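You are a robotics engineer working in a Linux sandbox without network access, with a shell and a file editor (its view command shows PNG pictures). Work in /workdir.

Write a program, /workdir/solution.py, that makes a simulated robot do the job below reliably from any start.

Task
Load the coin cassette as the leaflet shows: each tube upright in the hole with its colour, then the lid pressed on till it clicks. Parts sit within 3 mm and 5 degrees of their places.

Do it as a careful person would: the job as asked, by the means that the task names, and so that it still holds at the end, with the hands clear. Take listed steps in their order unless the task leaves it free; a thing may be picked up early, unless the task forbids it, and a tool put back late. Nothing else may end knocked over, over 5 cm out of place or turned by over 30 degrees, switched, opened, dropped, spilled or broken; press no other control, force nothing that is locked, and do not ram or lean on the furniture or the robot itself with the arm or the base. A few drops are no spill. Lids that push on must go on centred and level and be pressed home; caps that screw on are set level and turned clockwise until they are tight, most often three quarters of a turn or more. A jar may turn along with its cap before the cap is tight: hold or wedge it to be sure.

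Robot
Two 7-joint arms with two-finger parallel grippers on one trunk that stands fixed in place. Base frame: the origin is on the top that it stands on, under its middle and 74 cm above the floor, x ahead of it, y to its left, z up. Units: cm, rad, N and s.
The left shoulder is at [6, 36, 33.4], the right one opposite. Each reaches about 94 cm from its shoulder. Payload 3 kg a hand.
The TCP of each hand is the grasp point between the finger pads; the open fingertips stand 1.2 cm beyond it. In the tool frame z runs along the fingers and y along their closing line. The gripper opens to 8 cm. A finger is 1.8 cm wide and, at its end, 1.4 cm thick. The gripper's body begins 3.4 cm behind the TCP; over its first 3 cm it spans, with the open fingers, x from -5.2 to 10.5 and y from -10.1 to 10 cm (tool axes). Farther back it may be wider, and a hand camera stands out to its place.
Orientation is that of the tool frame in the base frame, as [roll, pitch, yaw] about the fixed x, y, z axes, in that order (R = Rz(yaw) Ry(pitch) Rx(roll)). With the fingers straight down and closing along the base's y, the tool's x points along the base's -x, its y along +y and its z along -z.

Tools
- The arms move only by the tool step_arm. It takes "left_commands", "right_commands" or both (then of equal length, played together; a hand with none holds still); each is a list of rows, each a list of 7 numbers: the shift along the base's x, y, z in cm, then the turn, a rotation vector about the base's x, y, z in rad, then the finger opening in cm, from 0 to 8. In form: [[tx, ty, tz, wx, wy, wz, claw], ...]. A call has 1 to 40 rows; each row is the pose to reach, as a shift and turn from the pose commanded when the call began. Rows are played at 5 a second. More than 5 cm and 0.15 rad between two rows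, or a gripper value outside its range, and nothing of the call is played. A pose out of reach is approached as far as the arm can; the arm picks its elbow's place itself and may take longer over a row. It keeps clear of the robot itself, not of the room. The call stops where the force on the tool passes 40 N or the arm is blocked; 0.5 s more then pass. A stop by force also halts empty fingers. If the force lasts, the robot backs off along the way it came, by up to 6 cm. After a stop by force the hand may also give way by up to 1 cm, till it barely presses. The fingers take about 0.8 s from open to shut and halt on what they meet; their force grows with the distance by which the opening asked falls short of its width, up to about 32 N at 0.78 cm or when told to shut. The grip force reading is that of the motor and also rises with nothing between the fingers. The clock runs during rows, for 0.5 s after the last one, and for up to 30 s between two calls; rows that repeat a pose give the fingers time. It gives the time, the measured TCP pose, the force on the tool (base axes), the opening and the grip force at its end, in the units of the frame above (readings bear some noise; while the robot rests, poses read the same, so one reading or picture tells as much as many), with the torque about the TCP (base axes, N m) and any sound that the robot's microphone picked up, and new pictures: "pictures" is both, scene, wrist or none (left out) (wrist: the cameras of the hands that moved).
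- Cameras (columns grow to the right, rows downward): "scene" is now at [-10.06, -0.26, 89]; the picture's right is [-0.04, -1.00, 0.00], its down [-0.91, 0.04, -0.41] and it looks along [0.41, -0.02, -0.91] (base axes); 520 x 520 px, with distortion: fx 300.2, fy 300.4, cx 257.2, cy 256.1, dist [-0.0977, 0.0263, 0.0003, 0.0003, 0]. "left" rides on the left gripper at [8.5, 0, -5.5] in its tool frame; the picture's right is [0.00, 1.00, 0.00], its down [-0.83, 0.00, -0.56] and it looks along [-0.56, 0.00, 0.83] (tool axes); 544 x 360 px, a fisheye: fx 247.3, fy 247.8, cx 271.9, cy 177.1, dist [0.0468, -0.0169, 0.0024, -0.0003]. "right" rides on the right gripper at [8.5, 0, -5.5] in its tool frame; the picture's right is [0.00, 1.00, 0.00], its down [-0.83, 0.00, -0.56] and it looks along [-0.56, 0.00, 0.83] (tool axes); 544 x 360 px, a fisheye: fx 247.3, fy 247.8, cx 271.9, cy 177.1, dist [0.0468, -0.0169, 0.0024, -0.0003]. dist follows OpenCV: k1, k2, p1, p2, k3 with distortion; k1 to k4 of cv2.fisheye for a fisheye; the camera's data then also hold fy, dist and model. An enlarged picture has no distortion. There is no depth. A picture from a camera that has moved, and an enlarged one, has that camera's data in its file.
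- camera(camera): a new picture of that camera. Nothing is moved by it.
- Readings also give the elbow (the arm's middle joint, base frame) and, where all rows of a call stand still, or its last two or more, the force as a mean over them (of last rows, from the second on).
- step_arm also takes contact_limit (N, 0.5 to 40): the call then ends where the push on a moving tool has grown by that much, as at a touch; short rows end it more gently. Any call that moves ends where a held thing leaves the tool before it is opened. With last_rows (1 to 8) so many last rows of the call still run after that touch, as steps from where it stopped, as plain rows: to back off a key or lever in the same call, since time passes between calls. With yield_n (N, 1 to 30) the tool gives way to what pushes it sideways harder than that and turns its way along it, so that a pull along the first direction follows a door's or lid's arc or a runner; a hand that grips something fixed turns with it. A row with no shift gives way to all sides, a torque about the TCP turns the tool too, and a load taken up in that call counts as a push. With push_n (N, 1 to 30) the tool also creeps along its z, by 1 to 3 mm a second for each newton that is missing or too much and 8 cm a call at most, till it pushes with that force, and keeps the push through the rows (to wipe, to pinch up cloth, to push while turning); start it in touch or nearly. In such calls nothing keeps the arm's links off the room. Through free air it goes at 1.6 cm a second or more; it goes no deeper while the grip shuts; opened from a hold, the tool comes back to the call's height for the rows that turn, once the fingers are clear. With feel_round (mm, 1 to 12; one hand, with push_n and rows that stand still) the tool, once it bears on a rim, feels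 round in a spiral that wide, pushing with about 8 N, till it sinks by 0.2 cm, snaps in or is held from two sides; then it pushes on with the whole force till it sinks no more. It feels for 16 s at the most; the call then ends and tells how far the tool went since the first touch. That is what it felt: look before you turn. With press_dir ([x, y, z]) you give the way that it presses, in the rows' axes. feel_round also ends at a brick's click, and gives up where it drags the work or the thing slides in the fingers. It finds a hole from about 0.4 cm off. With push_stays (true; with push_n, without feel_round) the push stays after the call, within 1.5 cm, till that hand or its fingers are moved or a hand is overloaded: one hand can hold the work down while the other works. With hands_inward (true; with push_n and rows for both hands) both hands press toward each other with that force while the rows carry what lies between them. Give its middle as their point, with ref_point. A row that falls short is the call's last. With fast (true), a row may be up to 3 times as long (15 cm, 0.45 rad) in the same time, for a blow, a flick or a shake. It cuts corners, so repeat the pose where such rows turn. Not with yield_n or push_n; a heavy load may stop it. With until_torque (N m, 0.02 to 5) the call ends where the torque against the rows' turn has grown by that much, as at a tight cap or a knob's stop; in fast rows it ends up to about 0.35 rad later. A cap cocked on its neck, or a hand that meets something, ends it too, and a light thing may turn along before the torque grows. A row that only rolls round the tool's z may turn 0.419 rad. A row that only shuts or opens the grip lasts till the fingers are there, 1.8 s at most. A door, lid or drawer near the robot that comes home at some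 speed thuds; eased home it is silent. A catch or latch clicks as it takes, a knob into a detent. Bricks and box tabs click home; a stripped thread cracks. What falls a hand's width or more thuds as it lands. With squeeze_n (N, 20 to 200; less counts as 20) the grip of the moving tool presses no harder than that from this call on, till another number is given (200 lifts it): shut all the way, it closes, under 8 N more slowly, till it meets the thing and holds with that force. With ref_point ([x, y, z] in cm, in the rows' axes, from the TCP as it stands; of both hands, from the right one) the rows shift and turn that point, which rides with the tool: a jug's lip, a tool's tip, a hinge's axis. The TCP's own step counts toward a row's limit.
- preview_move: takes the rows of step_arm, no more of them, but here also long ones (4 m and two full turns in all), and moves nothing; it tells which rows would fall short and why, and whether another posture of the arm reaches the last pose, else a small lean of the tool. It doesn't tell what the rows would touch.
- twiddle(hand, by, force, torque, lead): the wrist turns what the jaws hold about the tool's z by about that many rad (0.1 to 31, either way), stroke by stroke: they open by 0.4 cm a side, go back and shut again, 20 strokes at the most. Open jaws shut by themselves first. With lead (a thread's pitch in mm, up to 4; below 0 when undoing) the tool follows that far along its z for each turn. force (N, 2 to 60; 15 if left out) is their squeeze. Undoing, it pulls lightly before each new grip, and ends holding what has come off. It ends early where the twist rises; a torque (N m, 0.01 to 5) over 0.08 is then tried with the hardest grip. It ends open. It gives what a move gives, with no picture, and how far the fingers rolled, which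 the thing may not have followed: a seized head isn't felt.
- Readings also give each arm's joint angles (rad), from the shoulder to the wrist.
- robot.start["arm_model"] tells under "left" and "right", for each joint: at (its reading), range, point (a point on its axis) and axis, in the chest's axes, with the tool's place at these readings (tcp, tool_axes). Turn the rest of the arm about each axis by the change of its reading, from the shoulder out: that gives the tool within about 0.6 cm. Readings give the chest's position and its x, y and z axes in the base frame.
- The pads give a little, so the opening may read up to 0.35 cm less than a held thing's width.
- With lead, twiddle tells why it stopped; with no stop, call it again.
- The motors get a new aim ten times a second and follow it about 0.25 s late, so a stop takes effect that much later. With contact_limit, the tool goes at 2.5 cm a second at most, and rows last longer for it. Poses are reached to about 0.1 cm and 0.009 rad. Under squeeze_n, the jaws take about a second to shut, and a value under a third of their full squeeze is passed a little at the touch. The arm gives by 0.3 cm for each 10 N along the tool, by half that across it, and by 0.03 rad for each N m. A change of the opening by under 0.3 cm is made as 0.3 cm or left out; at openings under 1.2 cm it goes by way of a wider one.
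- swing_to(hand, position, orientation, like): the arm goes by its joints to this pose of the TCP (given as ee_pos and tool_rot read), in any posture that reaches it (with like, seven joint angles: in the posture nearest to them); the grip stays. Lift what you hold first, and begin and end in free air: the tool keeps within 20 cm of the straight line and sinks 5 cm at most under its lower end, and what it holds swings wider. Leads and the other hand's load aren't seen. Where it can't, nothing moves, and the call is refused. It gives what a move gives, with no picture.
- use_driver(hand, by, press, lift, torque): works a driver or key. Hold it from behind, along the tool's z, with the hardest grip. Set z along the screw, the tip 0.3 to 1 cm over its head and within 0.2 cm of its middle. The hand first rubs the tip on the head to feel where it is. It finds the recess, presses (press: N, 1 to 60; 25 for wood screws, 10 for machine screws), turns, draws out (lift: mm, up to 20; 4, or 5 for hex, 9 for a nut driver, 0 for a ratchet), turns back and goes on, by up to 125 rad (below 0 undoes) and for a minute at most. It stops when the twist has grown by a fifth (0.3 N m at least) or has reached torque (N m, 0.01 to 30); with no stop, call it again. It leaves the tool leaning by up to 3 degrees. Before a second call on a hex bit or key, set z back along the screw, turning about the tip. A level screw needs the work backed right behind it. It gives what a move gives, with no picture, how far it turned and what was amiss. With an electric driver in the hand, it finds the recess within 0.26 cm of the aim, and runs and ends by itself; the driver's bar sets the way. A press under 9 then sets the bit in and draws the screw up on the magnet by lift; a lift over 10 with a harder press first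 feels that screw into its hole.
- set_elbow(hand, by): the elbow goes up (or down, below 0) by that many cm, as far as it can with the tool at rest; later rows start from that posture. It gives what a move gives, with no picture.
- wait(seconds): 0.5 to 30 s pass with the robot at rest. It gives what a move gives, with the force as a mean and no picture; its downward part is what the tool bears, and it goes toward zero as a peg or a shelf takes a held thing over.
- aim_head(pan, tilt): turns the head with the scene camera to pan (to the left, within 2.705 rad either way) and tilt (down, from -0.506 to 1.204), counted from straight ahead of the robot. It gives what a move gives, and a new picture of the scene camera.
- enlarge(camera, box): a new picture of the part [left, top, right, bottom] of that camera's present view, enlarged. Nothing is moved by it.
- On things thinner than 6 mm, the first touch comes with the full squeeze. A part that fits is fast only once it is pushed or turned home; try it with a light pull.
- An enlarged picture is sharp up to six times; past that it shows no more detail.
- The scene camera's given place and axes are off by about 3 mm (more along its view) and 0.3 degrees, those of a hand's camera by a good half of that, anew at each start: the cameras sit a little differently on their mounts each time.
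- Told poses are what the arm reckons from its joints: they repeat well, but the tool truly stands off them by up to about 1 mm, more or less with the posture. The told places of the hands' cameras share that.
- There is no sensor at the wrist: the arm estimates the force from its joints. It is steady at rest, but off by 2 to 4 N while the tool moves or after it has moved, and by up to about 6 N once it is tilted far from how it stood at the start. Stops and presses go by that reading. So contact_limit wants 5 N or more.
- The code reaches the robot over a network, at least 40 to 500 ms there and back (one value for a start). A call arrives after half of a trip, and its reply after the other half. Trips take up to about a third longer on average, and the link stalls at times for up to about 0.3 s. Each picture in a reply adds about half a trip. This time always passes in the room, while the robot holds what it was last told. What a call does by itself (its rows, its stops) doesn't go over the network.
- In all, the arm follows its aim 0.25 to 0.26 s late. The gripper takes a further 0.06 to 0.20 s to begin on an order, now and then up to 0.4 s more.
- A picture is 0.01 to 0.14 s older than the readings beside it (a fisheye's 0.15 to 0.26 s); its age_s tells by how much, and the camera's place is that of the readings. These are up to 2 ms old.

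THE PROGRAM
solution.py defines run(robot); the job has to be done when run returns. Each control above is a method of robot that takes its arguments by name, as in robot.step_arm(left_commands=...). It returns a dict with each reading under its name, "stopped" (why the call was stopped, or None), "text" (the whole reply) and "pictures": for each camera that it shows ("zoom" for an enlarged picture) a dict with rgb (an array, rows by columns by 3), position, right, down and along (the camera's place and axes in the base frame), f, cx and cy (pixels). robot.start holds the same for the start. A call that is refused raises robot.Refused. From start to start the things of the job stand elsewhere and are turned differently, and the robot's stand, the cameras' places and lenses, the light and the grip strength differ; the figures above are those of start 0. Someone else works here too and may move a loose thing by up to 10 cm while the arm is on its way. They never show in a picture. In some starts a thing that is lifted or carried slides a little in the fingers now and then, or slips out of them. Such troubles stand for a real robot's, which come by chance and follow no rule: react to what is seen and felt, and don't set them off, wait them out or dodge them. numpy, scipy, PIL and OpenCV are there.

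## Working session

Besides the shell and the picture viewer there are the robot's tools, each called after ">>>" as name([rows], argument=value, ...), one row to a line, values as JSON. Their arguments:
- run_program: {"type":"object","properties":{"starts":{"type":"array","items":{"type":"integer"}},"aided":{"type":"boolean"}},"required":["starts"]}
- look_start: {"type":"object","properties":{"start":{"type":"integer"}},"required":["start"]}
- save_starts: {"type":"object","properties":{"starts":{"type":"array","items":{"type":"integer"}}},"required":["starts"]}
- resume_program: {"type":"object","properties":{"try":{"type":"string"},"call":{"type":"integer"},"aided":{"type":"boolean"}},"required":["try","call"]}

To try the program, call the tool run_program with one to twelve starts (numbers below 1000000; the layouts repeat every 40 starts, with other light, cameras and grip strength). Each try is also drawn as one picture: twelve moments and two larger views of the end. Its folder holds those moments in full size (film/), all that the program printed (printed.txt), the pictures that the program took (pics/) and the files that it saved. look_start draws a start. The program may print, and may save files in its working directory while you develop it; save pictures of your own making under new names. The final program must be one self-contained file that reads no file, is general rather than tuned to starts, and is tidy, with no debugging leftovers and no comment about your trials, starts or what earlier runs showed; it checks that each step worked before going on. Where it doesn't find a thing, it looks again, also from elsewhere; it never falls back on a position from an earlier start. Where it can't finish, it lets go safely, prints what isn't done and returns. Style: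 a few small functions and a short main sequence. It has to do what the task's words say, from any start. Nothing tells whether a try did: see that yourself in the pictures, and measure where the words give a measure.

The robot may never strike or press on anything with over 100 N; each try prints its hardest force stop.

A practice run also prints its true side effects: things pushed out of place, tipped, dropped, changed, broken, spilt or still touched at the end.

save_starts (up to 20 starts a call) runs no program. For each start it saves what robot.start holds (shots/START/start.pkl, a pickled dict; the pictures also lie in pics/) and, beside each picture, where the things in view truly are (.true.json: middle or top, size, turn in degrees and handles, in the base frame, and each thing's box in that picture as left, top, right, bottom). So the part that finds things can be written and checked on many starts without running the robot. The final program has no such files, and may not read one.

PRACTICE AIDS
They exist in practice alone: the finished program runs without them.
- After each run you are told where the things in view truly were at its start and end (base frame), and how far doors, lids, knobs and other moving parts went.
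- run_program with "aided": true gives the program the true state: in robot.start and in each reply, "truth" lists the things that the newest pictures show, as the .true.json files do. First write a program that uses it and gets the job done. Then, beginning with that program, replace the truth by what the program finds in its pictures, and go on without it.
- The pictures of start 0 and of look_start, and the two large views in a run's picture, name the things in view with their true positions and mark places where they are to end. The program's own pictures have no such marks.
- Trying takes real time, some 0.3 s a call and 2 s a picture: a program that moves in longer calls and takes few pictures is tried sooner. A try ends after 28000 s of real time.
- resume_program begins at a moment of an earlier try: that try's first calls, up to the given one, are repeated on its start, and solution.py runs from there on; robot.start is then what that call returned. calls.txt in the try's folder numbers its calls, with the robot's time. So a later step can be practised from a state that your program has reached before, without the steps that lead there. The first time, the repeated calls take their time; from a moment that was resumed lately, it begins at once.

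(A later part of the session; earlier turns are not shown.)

```bash
cd /workdir && cat src/c_arm.py
```

```text
# ---------------------------------------------------------------- an arm

STRETCHED = .8                                  # the elbow's angle, under which it is not to go


class Retry(Exception):
    """A step did not work, so the table has to be looked at anew."""


def between(corners, length, turn):
    """Poses from one corner to the next, at most this far apart, without the first corner."""
    parts = []
    for a, b in zip(corners, corners[1:]):
        n = int(max(np.linalg.norm((b - a)[:3]) / length, np.linalg.norm((b - a)[3:]) / turn)) + 1
        parts.append(np.linspace(a, b, n + 1)[1:])
    return np.vstack(parts)


class Arm:
    """One arm: its readings, the pose it was told (aim) and a model of its joints."""

    def __init__(self, robot, side):
        self.robot, self.side = robot, side
        self.sign = 1 if side == 'left' else -1
        self.model = {key: np.array(value) for key, value in robot.start['arm_model'][side].items()}
        self.chest = np.array(robot.start['chest position'])
        self.shoulder = self.chest + self.model['point'][0]
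        self.rest = self.unwound(pose_at(30, 66 * self.sign, 42, 0, .15, np.pi / 2 * self.sign))
        self.opening, self.grip, self.clicked = 8., None, False
        self.aim = np.full(6, np.pi)
        self.read(robot.start)
        self.pose = self.aim = self.unwound(self.pose)
        self.lens = View(robot.start['pictures'][side]).within(self.pose)

    def read(self, reply):
        self.pose = np.r_[reply[self.side + '_ee_pos'], reply[self.side + '_tool_rot']]
        self.pose[3] = wrapped(self.pose[3] - np.pi)
        self.pose[5] = self.aim[5] + wrapped(self.pose[5] - self.aim[5])
        self.width, self.stopped = reply[self.side + '_width'], reply.get('stopped')
        self.angles, self.elbow = np.array(reply[self.side + '_joint angles']), reply[self.side + '_elbow']
        self.clicked |= any(word in str(reply.get('heard')) for word in ('snap', 'click'))

    def bearing(self, poses):
        return np.arctan2(poses[..., 1] - self.shoulder[1], poses[..., 0] - self.shoulder[0])

    def unwound(self, poses):
        """The same poses, with the yaw counted from the middle of the last joint's range."""
        middle = self.bearing(poses) + np.pi + self.sign * self.model['range'][6].mean()
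        return poses + pose_at(yaw=middle + wrapped(poses[..., 5] - middle) - poses[..., 5])

    def forward(self, angles):
        """TCP, hand axes, and a point and the axis of each joint, for rows of joint angles."""
        turn, shift, points, axes = np.eye(3)[None], np.tile(self.chest, (len(angles), 1)), [], []
        for point, axis, change in zip(self.model['point'], self.model['axis'], (angles - self.model['at']).T):
            points.append(shift + turn @ point)
            axes.append(np.broadcast_to(turn @ axis, shift.shape))
            turn = turn @ Rotation.from_rotvec(np.outer(change, axis)).as_matrix()
            shift = points[-1] - turn @ point
        hand = turn @ (self.model['tool_axes'].T * (1, -1, -1))
        return shift + turn @ self.model['tcp'], hand, np.stack(points, 1), np.stack(axes, 1)

    def solve(self, poses):
        """Joint angles with the elbow up, their least distance from a limit, and points in the forearm."""
        angles = np.tile([0, 0, 0, 2., 0, 1.2, 0], (len(poses), 1))
        angles[:, 0] = -self.sign * self.bearing(poses)
        angles[:, 6] = self.sign * (poses[:, 5] - self.bearing(poses) - np.pi)
        wanted, free = axes_of(poses), [0, 1, 3, 4, 5, 6]
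        for _ in range(14):
            tcp, hand, points, axes = self.forward(angles)
            miss = np.c_[(poses[:, :3] - tcp) / 30, Rotation.from_matrix(wanted @ hand.swapaxes(1, 2)).as_rotvec()]
            effect = np.concatenate([np.cross(axes, tcp[:, None] - points) / 30, axes], 2)[:, free]
            step = np.linalg.solve(effect @ effect.swapaxes(1, 2) + .003 * np.eye(6), effect @ miss[..., None])[..., 0]
            angles[:, free] += step / np.maximum(1, 2 * abs(step).max(1, keepdims=True))
        low, high = self.model['range'].T
        no_flip = np.maximum(1.4 - abs(angles[:, 4]), angles[:, 5] - .45)   # a straight wrist may bend the other way
        room = np.c_[angles - low, high - angles, angles[:, 3] - STRETCHED, no_flip].min(1)
        elbow, wrist, fork = points[:, 3], points[:, 4], 5 * axes[:, 5]
        forearm = np.stack([(elbow + wrist) / 2, (elbow + 3 * wrist) / 4, wrist + fork, wrist - fork], 1)
        return angles, np.where(abs(miss).max(1) < .01, room, -1), forearm

    def rows(self, poses):
        turns = Rotation.from_matrix(axes_of(poses) @ axes_of(self.aim).T).as_rotvec()
        for last, turn in zip(turns, turns[1:]):
            if np.linalg.norm(turn - last) > np.pi:
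                turn -= 2 * np.pi * unit(turn)
        rows = np.c_[poses[:, :3] - self.aim[:3], turns, np.full(len(poses), self.opening)]
        return {self.side + '_commands': rows.tolist()}

    def can_follow(self, corners):
        """Whether the robot itself expects to reach these poses in turn."""
        try:
            return 'every row is in reach' in self.robot.preview_move(
                **self.rows(between([self.aim, *corners], 100, .8)))['text']
        except self.robot.Refused:
            return False

    def play(self, poses, **options):
        """Go through the poses and tell whether the hand got to the last."""
        for part in np.array_split(poses, (len(poses) - 1) // 32 + 1):
            self.read(self.robot.step_arm(**self.rows(part), **options))
            off = abs(self.pose - part[-1])
            on_aim = not self.stopped and off[:3].max() < .25 and off[3:].max() < .025
            self.aim = part[-1] if on_aim else self.pose
            if self.stopped or off[:3].max() > 1 or off[3:].max() > .08:
                return False
        return True

    def move(self, *corners):
        """Go from corner to corner through free air, easing in and out."""
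        for corner in corners:
            steps = between([self.aim, corner], 4, .085)
            if abs(corner - self.aim).max() < 1e-3:
                continue
            share = np.r_[.25, .5 + np.arange(len(steps)) + .25, len(steps), len(steps)].clip(0, len(steps)) / len(steps)
            if not self.play(self.aim + np.outer(share, corner - self.aim)):
                raise Retry(self.stopped or f'the {self.side} hand fell short')

    def feel_to(self, pose, limit=8, step=.5):
        """Go to the pose slowly and tell whether nothing was in the way."""
        return self.play(between([self.aim, pose], step, .03), contact_limit=limit)

    def push_down(self, force, shift=0., **options):
        """Bear down with this force, on the spot or along a shift."""
        poses = between([self.aim] * 6 + [self.aim + shift], .7, 1)
        self.play(poses, push_n=force, press_dir=[0, 0, -1], **options)
        self.aim = self.pose

    def set_fingers(self, opening):
        self.opening = opening
        self.play(np.tile(self.aim, (3, 1)))

    def holds(self, name):
        return self.opening == 0 and abs(self.width - width_of(name)) < .4

    def is_at_rest(self):
        return abs(self.aim - self.rest).max() < .3

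    def raise_elbow(self):
        """Undo the sinking of the elbow that comes with long moves."""
        usual = self.forward(self.solve(self.aim[None])[0])[2][0, 3]
        if self.elbow[2] < usual[2] - 1:
            self.read(self.robot.set_elbow(hand=self.side, by=min(usual[2] - self.elbow[2], 20)))

    def swing_to(self, pose):
        """Go to the pose by the joints, into their usual posture, if the robot can."""
        with suppress(self.robot.Refused):
            reply = self.robot.swing_to(hand=self.side, position=pose[:3].tolist(), like=self.solve(pose[None])[0][0].tolist(),
                                        orientation=wrapped(pose[3:] + (np.pi, 0, 0)).tolist())
            self.aim = pose
            self.read(reply)
            if self.stopped:
                self.aim = self.pose

    def swing_to_rest(self):
        """Bring hand and joints to their rest if they are far from it, by way of a place well off the wall."""
        if abs(self.angles - self.solve(self.rest[None])[0][0]).max() > 1 or not self.is_at_rest():
            self.swing_to(self.rest + pose_at(-17, 8 * self.sign, yaw=.5 * self.sign))
            self.swing_to(self.rest)

    def look_at(self, points):
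        """An enlarged view of these points through the hand camera."""
        return enlarged(self.robot, self.side, self.lens, to_local(self.pose, points))
```

```bash
cd /workdir && cat t_swing.py; cat src/f_steps.py
```

```text
from t_sc import *
import glob
arms,sc=load('runs/032_start47/scene_211.pkl')
seen=Counter()
for f in sorted(glob.glob('runs/02[2-9]*/log.txt')+glob.glob('runs/03*/log.txt')):
    L=open(f).read().split('\n')
    for l,l2 in zip(L,L[1:]):
        m=re.search(r'set_elbow (\w+) .* (\[[^\]]*\]) *$',l)
        if m and 'swing_to' in l2: seen[m.group(1),m.group(2)]+=1
        elif 'swing_to' in l2 and 'swing_to' not in l: seen['none','']+=1
print(seen['none',''])
def extent(a,way):
    Q=between(way,.05,.05); tcp,hand,P,_=a.forward(Q); pts=hand_points(8)@hand.swapaxes(1,2)+tcp[:,None]
    return 'x %.0f y %.0f z %.0f..%.0f elbow x %.0f'%(max(pts[...,0].max(),P[:,4,0].max()+7),abs(pts[...,1]).max(),pts[...,2].min(),pts[...,2].max(),P[:,3,0].min())
for (side,q),n in seen.most_common(22):
    if side=='none': continue
    a=arms[side=='right']; q=np.array(eval(q)); g=a.solve(a.rest[None])[0][0]
    s=''
    for b,q4,q6 in ((-1.2,1.9,1.5),):
        A=np.r_[q[0],0,b-q[0],q4,g[4],q6,g[6]]; B=np.r_[b,0,0,A[3:]]
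        s+=' | '+extent(a,[q,A,B,g])
    print(n,side[0],q,'direct',extent(a,[q,g]),s)
print(g,a.forward(B[None])[0])


# ---------------------------------------------------------------- the steps

PATIENCE = 14                                   # attempts for each thing
HANDOVER = pose_at(35, 0, 26, yaw=np.pi)        # between the arms and over all that is on the table


def approach(move, scene):
    """Go over the thing and look just where it is. Gives the hand's pose at it, or None if the move no longer fits."""
    name, arm, skew = move.name, move.arm, pose_at(yaw=move.skew)
    arm.opening = 0 if move.kind == DRAG else opening_for(name, move.skew)
    arm.move(*move.there)
    arm.raise_elbow()
    guess = np.r_[scene.things[name][:3], (arm.aim - skew + move.grip)[3:]]
    view = arm.look_at(to_base(guess, hull(name) * 1.3))
    doubt = pose_at(.5, .5, yaw=0 if is_standing(name, guess) else .06)
    others = {**without(scene.things, name, 'table'), 'hand': arm.pose}
    pose = measure(view, name, around(guess), doubt, pose_at(z=.15), others)
    if np.linalg.norm(pose[:2] - guess[:2]) > 2:
        raise Retry(f'{name}: it was moved')
    pose[2] = guess[2]
    hand, scene.things[name] = hand_for(pose, move.grip) + skew, pose
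    if move.kind == DRAG:
        return hand
    if name in TUBES and abs(pose[4]) > 1 and coin_vote(view, name, pose) < -.04:
        scene.things[name] = flipped(pose)
        return None
    return hand if any(ways_on(arm, scene, name, move.grip, [(move.end, move.onward[-1])], [over(hand), hand])) else None


def reach_for(arm, name, hand):
    arm.move(over(hand))
    if not arm.feel_to(hand):
        raise Retry(f'{name}: something is in the way of the fingers')


def drag(arm, name, hand, shift):
    """Press the fingertips on a thing and draw it along."""
    reach_for(arm, name, hand + .3 * UP)
    if arm.feel_to(hand - 1.3 * UP, 6, .1):
        raise Retry(f'{name}: the fingers missed it')
    arm.push_down(8)
    arm.push_down(8, shift)
    arm.move(over(arm.aim))


def pick_up(arm, name, hand, grip):
    reach_for(arm, name, hand)
    arm.set_fingers(0)
    arm.grip = grip
    if not arm.holds(name):
        raise Retry(f'{name}: the fingers did not get it')


def check_grip(arm, name):
    """Measure how the thing sits in the fingers now: it may have slid down."""
    view = arm.look_at(to_base(thing_in(arm.pose, arm.grip), hull(name) * (1.2, 1.2, 1.4))).within(arm.pose)
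    if name == 'lid':
        slides, doubt, slack = [0, .3, .6, .9, 1.2], pose_at(.3, .15, .2, 0, .02), pose_at(roll=.004, yaw=.004)
    else:
        slides, doubt, slack = [0, 1, 2], pose_at(.3, .15, 1, 0, .12), pose_at(roll=.004)
    guesses = arm.grip + pose_at(*np.outer(axes_of(arm.grip)[:, 2], -np.array(slides)))
    arm.grip = measure(view, name, guesses, doubt, slack, {'hand': pose_at()})


def check_frame(arm, scene, name):
    """Measure the frame's pose through the hand camera."""
    guess = scene.things['frame']
    reach = PIN if name == 'lid' else 6
    view = arm.look_at(to_base(guess, SEATS[name] * (1, 1, 0) + grid((-reach, reach), (-5, 4), (0, 5))))
    others = {**without(scene.things, 'frame', 'table'), 'hand': arm.pose, name: thing_in(arm.pose, arm.grip)}
    scene.things['frame'] = measure(
        view, 'frame', around(guess), pose_at(.4, .4, yaw=.015), pose_at(z=.15, roll=.003, pitch=.003), others)


def carry(arm, scene, name, ends):
    """Take the held thing to the first of these ends that is in reach. Gives its pose there."""
    for corners, end in ways_on(arm, scene, name, arm.grip, ends):
        arm.move(*corners[:-1])
        if not arm.feel_to(corners[-1], 15):
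            raise Retry(arm.stopped or f'{name}: something is in its way')
        if not arm.holds(name):
            raise Retry(f'{name}: it has slipped out')
        return end
    raise Retry(f'{name}: no way to carry it')


def let_go(arm, name, *way_back):
    arm.set_fingers(opening_for(name))
    with suppress(Retry):
        arm.move(over(arm.aim), *way_back)


def set_down(arm, name, spot):
    """Lower the held thing straight and level onto the mat, and let go."""
    hand = hand_for(spot, arm.grip)
    arm.move(hand + 3 * UP)
    arm.feel_to(off_the_table(hand - .5 * UP), 6, .2)
    let_go(arm, name)


def line_up(arm, scene, name):
    """Bring the held thing just over its seat. Gives the hand's pose at the seat."""
    check_frame(arm, scene, name)
    check_grip(arm, name)
    seat = release_pose(name, scene.things['frame'], arm.grip)
    seat[3:] = 0, 0, arm.aim[5] + wrapped(seat[5] - arm.aim[5], np.pi)
    hand = hand_for(seat, arm.grip)
    height = max(arm.aim[2], hand[2] + 5.5)
    arm.move(np.r_[arm.aim[:2], height, hand[3:]], np.r_[hand[:2], height, hand[3:]], hand + 4 * UP)
    return hand


def slide_in(arm, hand):
    """Lower a tube into its hole, and tell whether it is in."""
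    if not arm.feel_to(hand + .2 * UP, 8, .25) and arm.width > 1:
        arm.push_down(12, feel_round=3)
    return arm.pose[2] < hand[2] + 1


def press_on(arm, hand):
    """Set the lid on the pins and press till it clicks, and tell whether it went down on them."""
    arm.feel_to(hand - .2 * UP, 8, .2)
    if arm.pose[2] > hand[2] + .5 and arm.width > 1:
        arm.push_down(10, feel_round=3)
    for force in (22, 32):
        if arm.pose[2] < hand[2] + .5 and not arm.clicked:
            arm.feel_to(arm.aim - 2.2 * UP, force, .07)
    return arm.clicked or arm.pose[2] < hand[2] + .5


def seat(arm, scene, name):
    """Put the held thing into its seat and let go. After a miss, back off and measure again.

    Gives False, with the lid still in the hand, where that goes down again and again without a click.
    """
    look, arm.clicked, times_down = arm.aim, False, 0
    for _ in range(4):
        hand = line_up(arm, scene, name)
        times_down += (slide_in if name in TUBES else press_on)(arm, hand)
        if times_down and (name in TUBES or arm.clicked):
            let_go(arm, name, look)
            return True
        arm.move(np.r_[hand[:2], max(look[2], hand[2] + 5.5), hand[3:]], look)
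        if times_down == 2:
            return False
    raise Retry(f'{name}: it does not go into its place')


def put_aside(arm, scene, name):
    """After a setback, set down what the hand still holds."""
    if arm.holds(name):
        try:
            set_down(arm, name, carry(arm, scene, name, ways_to_spot(arm, scene, name, arm.grip, arm.aim)))
        except Retry as setback:
            print(setback)
    if arm.holds(name):
        arm.feel_to(off_the_table(arm.aim - arm.aim[2] * UP))
    arm.set_fingers(opening_for(name))


def go_to_rest(arm, things):
    """Take the empty hand to the side of the table: by a high way, a low one, or else straight up and by its joints."""
    for lowest in (18, 0) if things else [41]:
        if not arm.is_at_rest():
            with suppress(Retry):
                arm.move(*route(arm, in_the_way(arm, things), hand_points(arm.width), arm.rest, lowest) or ())
    if not arm.is_at_rest():
        arm.feel_to(np.r_[arm.aim[:2], arm.rest[2], arm.aim[3:]], 15)
    if arm.opening < 8:
        arm.set_fingers(8)
    arm.raise_elbow()
    arm.swing_to_rest()


def turn_over(giver, taker, scene):
    """Pass the lid to the other hand, which takes it by its other face, and set it down."""
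    def facing(arm, back=0, roll=np.pi / 2):
        lid = HANDOVER + pose_at(y=arm.sign * back, roll=arm.sign * roll)
        return hand_for(lid, arm.grip * (1, 1, 1, 0, 0, 0))

    taker.grip = pose_at(3.5, 0, -.7)
    carry(giver, scene, 'lid', [(HANDOVER, facing(giver, roll=0))])
    giver.move(facing(giver))
    taker.move(facing(taker, 25, 0) + 8 * UP, facing(taker, 6))
    if taker.feel_to(facing(taker)):
        taker.set_fingers(0)
    if taker.holds('lid'):
        giver, taker = taker, giver
    taker.set_fingers(8)
    taker.move(facing(taker, 6), facing(taker, 25, 0) + 8 * UP)
    go_to_rest(taker, scene.things)
    giver.move(facing(giver, roll=0))
    put_aside(giver, scene, 'lid')


def transfer(arms, move, scene, hand):
    """Take the thing to the end of the move, or to another that is as good, and tell whether it is seated."""
    name, arm = move.name, move.arm
    others = ways_to_seat(arm, scene, name, move.grip) if move.kind == SEAT else ways_to_spot(arm, scene, name, move.grip, hand)
    try:
        pick_up(arm, name, hand, move.grip)
        scene.things[name] = end = carry(arm, scene, name, [(move.end, move.onward[-1]), *others])
        if move.kind != SEAT:
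            set_down(arm, name, end)
        elif seat(arm, scene, name):
            return True
        else:
            print('lid: no click, so it is upside down')
            turn_over(arm, arms[arm is arms[0]], scene)
        return False
    except (Retry, arm.robot.Refused):
        for arm in arms:
            put_aside(arm, scene, name)
        raise


def work_on(arms, scene, wanted):
    """Make the next move for the wanted thing, and tell whether that has put it into its seat."""
    for _ in range(3):
        move = plan(arms, scene, wanted)
        hand = approach(move, scene)
        if hand is None:
            go_to_rest(move.arm, scene.things)
        elif move.kind == DRAG:
            drag(move.arm, move.name, hand, move.onward[1] - move.onward[0])
            return False
        else:
            return transfer(arms, move, scene, hand)
    raise Retry(f'{wanted}: no way to take it on')


def run(robot):
    arms = [Arm(robot, side) for side in ('left', 'right')]
    head = View(robot.aim_head(pan=0, tilt=1.1)['pictures']['scene'])
    things, loaded, to_do, attempts, in_doubt = {}, [], list(SEATS), Counter(), False
    while to_do and attempts[to_do[0]] <= PATIENCE:
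        attempts[to_do[0]] += 1
        try:
            for arm in arms:
                go_to_rest(arm, things)
            scene = survey(robot, arms, head, loaded, in_doubt)
            things, to_do, in_doubt = scene.things, [name for name in SEATS if name not in scene.seated], False
            if to_do and attempts[to_do[0]] <= PATIENCE and work_on(arms, scene, to_do[0]):
                loaded.append(to_do[0])
        except (Retry, robot.Refused) as setback:
            print(setback)
            in_doubt = True
    print('not done: ' + ', '.join(to_do) if to_do else 'done')
```

```bash
cd /workdir && export OMP_NUM_THREADS=1 && timeout 300 python t_swing.py; cat src/a_shapes.py
```

```text
4
28 l [-2.9  0.9  2.3  2.3 -0.5  1.6 -1.9] direct x 50 y 80 z 16..71 elbow x -13  | x 41 y 95 z 35..71 elbow x -12
25 r [-2.9  0.9  2.3  2.3 -0.5  1.6 -1.9] direct x 50 y 80 z 16..71 elbow x -13  | x 41 y 95 z 35..71 elbow x -12
25 r [-2.8  0.9  2.2  2.3 -0.5  1.6 -1.9] direct x 50 y 80 z 16..71 elbow x -11  | x 42 y 95 z 33..71 elbow x -11
22 l [-2.8  0.9  2.2  2.3 -0.5  1.6 -1.9] direct x 50 y 80 z 16..71 elbow x -11  | x 42 y 95 z 33..71 elbow x -11
22 r [-2.8  0.9  2.3  2.3 -0.5  1.6 -1.9] direct x 52 y 79 z 16..71 elbow x -11  | x 44 y 95 z 34..71 elbow x -11
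8 l [-2.8  0.9  2.3  2.3 -0.5  1.6 -1.9] direct x 52 y 79 z 16..71 elbow x -11  | x 44 y 95 z 34..71 elbow x -11
1 l [ 0.   0.3  0.8  3.  -0.4  0.   1.5] direct x 55 y 78 z 2..71 elbow x 2  | x 60 y 95 z 2..71 elbow x 2
1 l [-2.4  0.2  2.   1.9 -0.4  1.8 -3.5] direct x 61 y 78 z 31..71 elbow x 2  | x 60 y 95 z 36..71 elbow x 2
1 l [-2.2  0.7  2.7  2.4 -0.4  1.6 -3.5] direct x 62 y 78 z 17..71 elbow x 1  | x 60 y 95 z 29..71 elbow x 1
1 l [-1.1 -0.3  2.5  2.3  0.3  0.7 -2. ] direct x 62 y 78 z 12..71 elbow x 2  | x 69 y 95 z 13..71 elbow x 2
1 l [-1.6  0.2  1.5  2.  -1.   2.1 -2.4] direct x 67 y 78 z 30..71 elbow x 2  | x 67 y 95 z 30..71 elbow x 2
[-0.94 -0.47  0.    2.3   0.09  1.44 -2.53] [[25.95 82.41 38.2 ]]
"""Load the coin cassette: each tube into the hole of its colour, then the lid.

Lengths are in cm. A pose is (x, y, z, roll, pitch, yaw) in the base frame.
A hand's pose has its x toward the hand camera and its z toward the wrist.
"""
from collections import Counter, namedtuple
from contextlib import suppress
from copy import copy
from functools import partial
from itertools import islice, product

import cv2
import numpy as np
from scipy.spatial.transform import Rotation

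# ---------------------------------------------------------------- geometry


def pose_at(x=0., y=0., z=0., roll=0., pitch=0., yaw=0.):
    """One pose, or an array of poses where the arguments are arrays."""
    return np.stack(np.broadcast_arrays(x, y, z, roll, pitch, yaw), -1).astype(float)


def grid(*axes):
    """All combinations of the given values, one in each row."""
    return np.array(list(product(*map(np.atleast_1d, axes))), float)


def axes_of(pose):
    return Rotation.from_euler('xyz', pose[..., 3:]).as_matrix()


def to_base(pose, points):
    return points @ axes_of(pose).swapaxes(-1, -2) + pose[..., None, :3]


def to_local(pose, points):
    return (points - pose[:3]) @ axes_of(pose)


def unit(v):
    return v / (np.linalg.norm(v, axis=-1, keepdims=True) + 1e-9)


def wrapped(angle, period=2 * np.pi):
    return (angle + period / 2) % period - period / 2


def grip_of(hands, things):
    """How things sit in hands: their place in the hand's axes and the difference in angles."""
    offset = (things - hands)[..., None, :3] @ axes_of(hands)
    return np.concatenate([offset[..., 0, :], (things - hands)[..., 3:]], -1)


def thing_in(hands, grip):
    return np.concatenate([to_base(hands, grip[None, :3])[..., 0, :], hands[..., 3:] + grip[3:]], -1)


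def hand_for(things, grips):
    hands = things - grips
    hands[..., 4] = wrapped(hands[..., 4])
    hands[..., :3] = things[..., :3] - (axes_of(hands) @ grips[..., :3, None])[..., 0]
    return hands


def box(x, y, z):
    """A box as its low and its high corner. One number stands for plus and minus."""
    return np.array([(-r, r) if np.isscalar(r) else r for r in (x, y, z)], float).T


def path(*corners, step=.5):
    """Points along straight lines, each with the direction of its line."""
    parts = []
    for a, b in zip(np.array(corners, float), np.array(corners[1:], float)):
        n = int(np.linalg.norm(b - a) / step) + 1
        along = (np.arange(n)[:, None] + .5) / n
        parts.append(np.c_[a + along * (b - a), np.tile(unit(b - a), (n, 1))])
    return np.vstack(parts)


def rectangle(x, y, z, step=.5):
    (x0, y0, _), (x1, y1, _) = box(x, y, 0)
    return path((x0, y0, z), (x1, y0, z), (x1, y1, z), (x0, y1, z), (x0, y0, z), step=step)


def circle(x, y, z, radius, n=20):
    c, s = np.cos(np.arange(n) * 2 * np.pi / n), np.sin(np.arange(n) * 2 * np.pi / n)
    return np.c_[x + radius * c, y + radius * s, np.full(n, z), -s, c, np.zeros(n)]


# ---------------------------------------------------------------- the things

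# Tube radii, in the order of the leaflet and of the holes. A tube's z points to its coin.
TUBES = dict(purple=1.468, yellow=1.342, green=1.392, orange=1.292, blue=1.168, red=1.242)
HALF = 5.25                                     # half the length of a tube
HOLES = {name: (k - 2.5) * 3.8 for k, name in enumerate(TUBES)}
ROW, PIN = .4, 12.3                             # y of the holes and x of the pins in the frame
PLATE, BLOCK, POST, PIN_TOP = .85, 4.2, 11.9, 12.85
SEATS = {name: np.array([x, ROW, 1.2 + HALF]) for name, x in HOLES.items()}
HOLES_IN = {'frame': np.array(list(SEATS.values())), **dict.fromkeys(('stand 1', 'stand 2'), grid((-4.8, 0, 4.8), 0, .7 + HALF))}
SEATS['lid'] = np.array([0, ROW, POST + .8])
PATCH = grid((-2, 2), (-3.4, -1.4), (PLATE, BLOCK))     # round the colour patches before a hole
LEAN = .5                                       # of the leaflet, per cm of height

ROUND = (*TUBES, 'tape', 'base', 'shoulder')
SOLIDS = {name: [box(r, r, HALF)] for name, r in TUBES.items()}
SOLIDS.update(
    table=[box(300, 300, (-50, 0))],
    wall=[box((0, 50), 300, 300)],
    pole=[box(3.5, 3.5, (0, 5)), box((-4, 6.4), 2, (9, 13)), box((-12, 1.5), 1.5, (0, 100))],
    margin=[box((-12, 4), 4, (15, 100))],       # round the pole, which a pressing arm does not avoid by itself
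    base=[box(8.5, 8.5, (0, 42)), box(11.5, 11.5, (21, 42))],
    shoulder=[box(12.5, 12.5, (21, 45))],
    hand=[box((-5.2, 1.3), 10.1, (3.4, 9)), box(1, (1.5, 3.8), (-1.2, 3.4)), box(1, (-3.8, -1.5), (-1.2, 3.4))],
    tape=[box(6, 6, (0, 2.5))],
    lid=[box(13.4, 2.1, .8)],
    stand=[box(8, 3.6, (0, .7)), box(7.2, 2.5, (0, 2.7))],
    leaflet=[box((LEAN * z, 19.3), 21, (0, z + 2.5)) for z in np.arange(0, 26, 2)],
    frame=[box(13.9, 4.35, (0, PLATE)), box(13.15, (-1.5, 2.3), (0, BLOCK)),
           box((11.42, 13.15), (-1.5, 2.3), (0, POST)), box((-13.15, -11.42), (-1.5, 2.3), (0, POST))]
    + [box((x - .4, x + .4), (0, .8), (0, PIN_TOP)) for x in (-PIN, PIN)])

# Hue in degrees, saturation and brightness, each from and to, with the mat as white balance.
COLOURS = dict(
    purple=(250, 320, .16, 1, .1, 9), yellow=(42, 66, .6, 1, .3, 9), green=(85, 160, .42, 1, .15, 9),
    orange=(21, 38, .72, 1, .3, 9), blue=(195, 245, .22, 1, .15, 9), red=(-20, 17, .55, 1, .2, 9),
    wood=(15, 42, .33, 1, .3, 9), mat=(85, 135, .16, .36, .55, 9), dark=(-30, 330, 0, .4, 0, .55),
    grey=(-30, 330, 0, .13, 0, 9), pale=(-30, 330, 0, .18, .75, 9))


def on_leaflet(y, z):
    return grid(0, y, z) @ [[1, 0, 0], [0, 1, 0], [LEAN, 0, 1]]


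def tube_look(name, r):
    """A tube as seen from its y side. Its window and its label hide some of the colour."""
    def bands(angles, zs, radius):
        return np.array([[(radius * np.sin(a), radius * np.cos(a), z) for a in angles] for z in zs])

    return [(name, .7, bands((-1, -.5, 0, .5, 1), np.linspace(-5, 3.5, 8), .85 * r)),
            (name, .3, bands((-1, -.5, 0, .5, 1), np.linspace(-5, 5, 8), .85 * r).reshape(-1, 3)),
            ('mat', -.5, grid((-.7 * r, .7 * r), 0, np.linspace(-5, 5, 9))),
            ('mat', -.4, np.r_[circle(0, 0, -5, .7 * r, 6), circle(0, 0, 5, .7 * r, 6)][:, :3]),
            (name, -1, grid((-r - 2, -r - .5, r + .5, r + 2), 0, np.linspace(-7, 7, 7))),
            (name, -.3, grid((-.5, .5), (-r, r), (-6.5, 6.5)))]


# How things look: groups of points, each with a colour that speaks for or against.
# Where a group comes in bands, the best point of each band counts.
LOOKS = {name: tube_look(name, r) for name, r in TUBES.items()}
LOOKS.update(
    lid=[('grey', .7, rectangle(12.9, 1.6, .8, 2.5)[:, :3]),
         ('mat', -.3, rectangle(12.9, 1.6, .8, 2.5)[:, :3]),
         ('mat', .3, rectangle(14, 2.7, 0, 2.5)[:, :3]),
         ('grey', -.7, rectangle(15, 3.7, 0, 2.5)[:, :3])],
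    stand=[('wood', 1, rectangle(7.3, 2.9, 1, 2)[:, :3]),
           ('wood', -1, rectangle(8.8, 4.4, 1, 2)[:, :3])],
    tape=[('blue', 1, circle(0, 0, 2.4, 4.8)[:, :3]),
          ('blue', -1, circle(0, 0, 2.4, 2)[:, :3]),
          ('blue', -.5, circle(0, 0, 1.2, 7)[:, :3])],
    leaflet=[('pale', 1, on_leaflet(np.linspace(-20, 20, 11), (1, 25.5))),
             ('pale', .5, on_leaflet((-20, 20), np.linspace(1, 25, 7))),
             ('pale', -1, on_leaflet(np.linspace(-20, 20, 11), (-1.5, 28))),
             ('pale', -.5, on_leaflet((-22.5, 22.5), np.linspace(1, 25, 7)))],
    frame=[('dark', .4, np.r_[grid(np.linspace(-PIN, PIN, 9), (-1, 1.8), BLOCK),
                              grid((-PIN, PIN), (-1, 1.8), (7, 9, 11.5))]),
           ('pale', .5, grid(np.linspace(-13, 13, 9), (-3.8, 2.9, 3.8), PLATE)),
           ('mat', -.3, rectangle(13.4, 3.8, PLATE, 3)[:, :3]),
           ('mat', .3, rectangle(14.5, 5, 0, 3)[:, :3])]
    + [(name, .1, grid((x - .8, x + .8), -2.35, PLATE)) for name, x in HOLES.items()])

# The edges by which the frame and the lid are measured.
EDGES = dict(
    lid=np.vstack([rectangle(13.4, 2.1, .8)] + [circle(x, 0, .8, .44, 12) for x in (-PIN, PIN)]
                  + [rectangle((x - .16, x + .16), 1.38, .8, .3) for x in HOLES.values()]),
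    frame=np.vstack(
        [rectangle(13.9, 4.35, PLATE, .7), rectangle(11.42, (-1.52, 2.32), BLOCK, .7)]
        + [rectangle((x - 1.5, x + 1.5), (-3, -1.7), PLATE) for x in HOLES.values()]
        + [circle(x, ROW, BLOCK - .15, TUBES[name] + .05) for name, x in HOLES.items()]
        + [rectangle(sorted((11.42 * side, 13.15 * side)), (-1.5, 2.3), POST, .4) for side in (-1, 1)]
        + [path((x, y, BLOCK), (x, y, POST), step=.8) for x, y in grid((-13.15, -11.42, 11.42, 13.15), (-1.5, 2.3))]))


def edges(name, eye):
    """Points on a thing's edges with their directions, for an eye given in its own axes."""
    if name not in TUBES:
        return EDGES[name]
    r = TUBES[name]
    angles = np.arctan2(eye[1], eye[0]) + np.array([-1, 1]) * np.arccos(min(1, r / np.hypot(*eye[:2])))
    sides = [path((x, y, .2 - HALF), (x, y, HALF - .2), step=.3) for x, y in r * np.c_[np.cos(angles), np.sin(angles)]]
    return np.vstack(sides + [circle(0, 0, z, r - .02, 40) for z in (.05 - HALF, HALF - .05)])


def hull(name):
    """Points all round a tube or the lid."""
    if name in TUBES:
        return np.vstack([circle(0, 0, z, TUBES[name], 6)[:, :3] for z in np.linspace(-HALF, HALF, 6)])
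    return np.vstack([rectangle(13.4, 2.1, z, 1.5)[:, :3] for z in (-.8, .8)])


def width_of(name):
    return 2 * TUBES.get(name, 2.1)


def is_standing(name, pose):
    return name in TUBES and abs(pose[4]) < .1


def laid_flat(name, pose):
    """The pose of a thing at rest on the mat: a tube that does not stand lies."""
    pitch = 0 if name == 'lid' or is_standing(name, pose) else np.pi / 2 * np.sign(pose[4])
    return pose_at(*pose[:2], .8 if name == 'lid' else TUBES[name] if pitch else HALF, 0, pitch, pose[5])


def flipped(pose):
    return pose + pose_at(pitch=wrapped(pose[4] + np.pi) - pose[4])


def hand_points(opening):
    """Points all round the fingers, the body, the camera and the wrist of a hand."""
    pads = np.array([-1, 1])[:, None] * (opening / 2 + np.array([0, 1.4, 2.7]))
    return np.vstack(
        [grid((-.9, .9), pads[:, :2].ravel(), (-1.2, .4)), grid((-1, 1), pads[:, 2], 2),
         grid(np.linspace(-2.3, 2.3, 4), np.linspace(-10.1, 10.1, 13), 3.4),
         grid(np.r_[-5.2, -3.7, 3.7:11:1.8], np.linspace(-2.2, 2.2, 4), 3.8), grid((-5.2, 10.9), (-2.2, 0, 2.2), (6, 8.5))]
        + [rectangle(2.5, 10.2, z, 2)[:, :3] for z in (6, 8.5, 11.3, 14)]
        + [circle(0, 0, z, 5, 14)[:, :3] for z in np.arange(10.5, 29, 3)])


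def gap(things, points, pad=0.):
    """Distance from each point to the nearest of the things, which are widened by pad."""
    flat, nearest = points.reshape(-1, 3), np.full(points.shape[:-1], 20.).ravel()
    for name, pose in things.items():
        solids = np.array(SOLIDS[name.split()[0]]) + np.array([[-pad, -pad, 0], [pad, pad, 0]])
        local = to_local(pose, flat)
        if name.split()[0] in ROUND:
            local = np.c_[np.hypot(local[:, 0], local[:, 1]), np.zeros(len(local)), local[:, 2]]
        near = np.flatnonzero(((local > solids[:, 0].min(0) - 9) & (local < solids[:, 1].max(0) + 9)).all(1))
        for low, high in solids:
            out = np.maximum(low - local[near], local[near] - high)
            nearest[near] = np.minimum(nearest[near], np.linalg.norm(out.clip(0), axis=1) + out.max(1).clip(max=0))
    return nearest.reshape(points.shape[:-1])


def without(things, *names):
    return {name: pose for name, pose in things.items() if name not in names}


def seat_of(name, frame):
    return np.r_[to_base(frame, SEATS[name][None])[0], frame[3:]]
```

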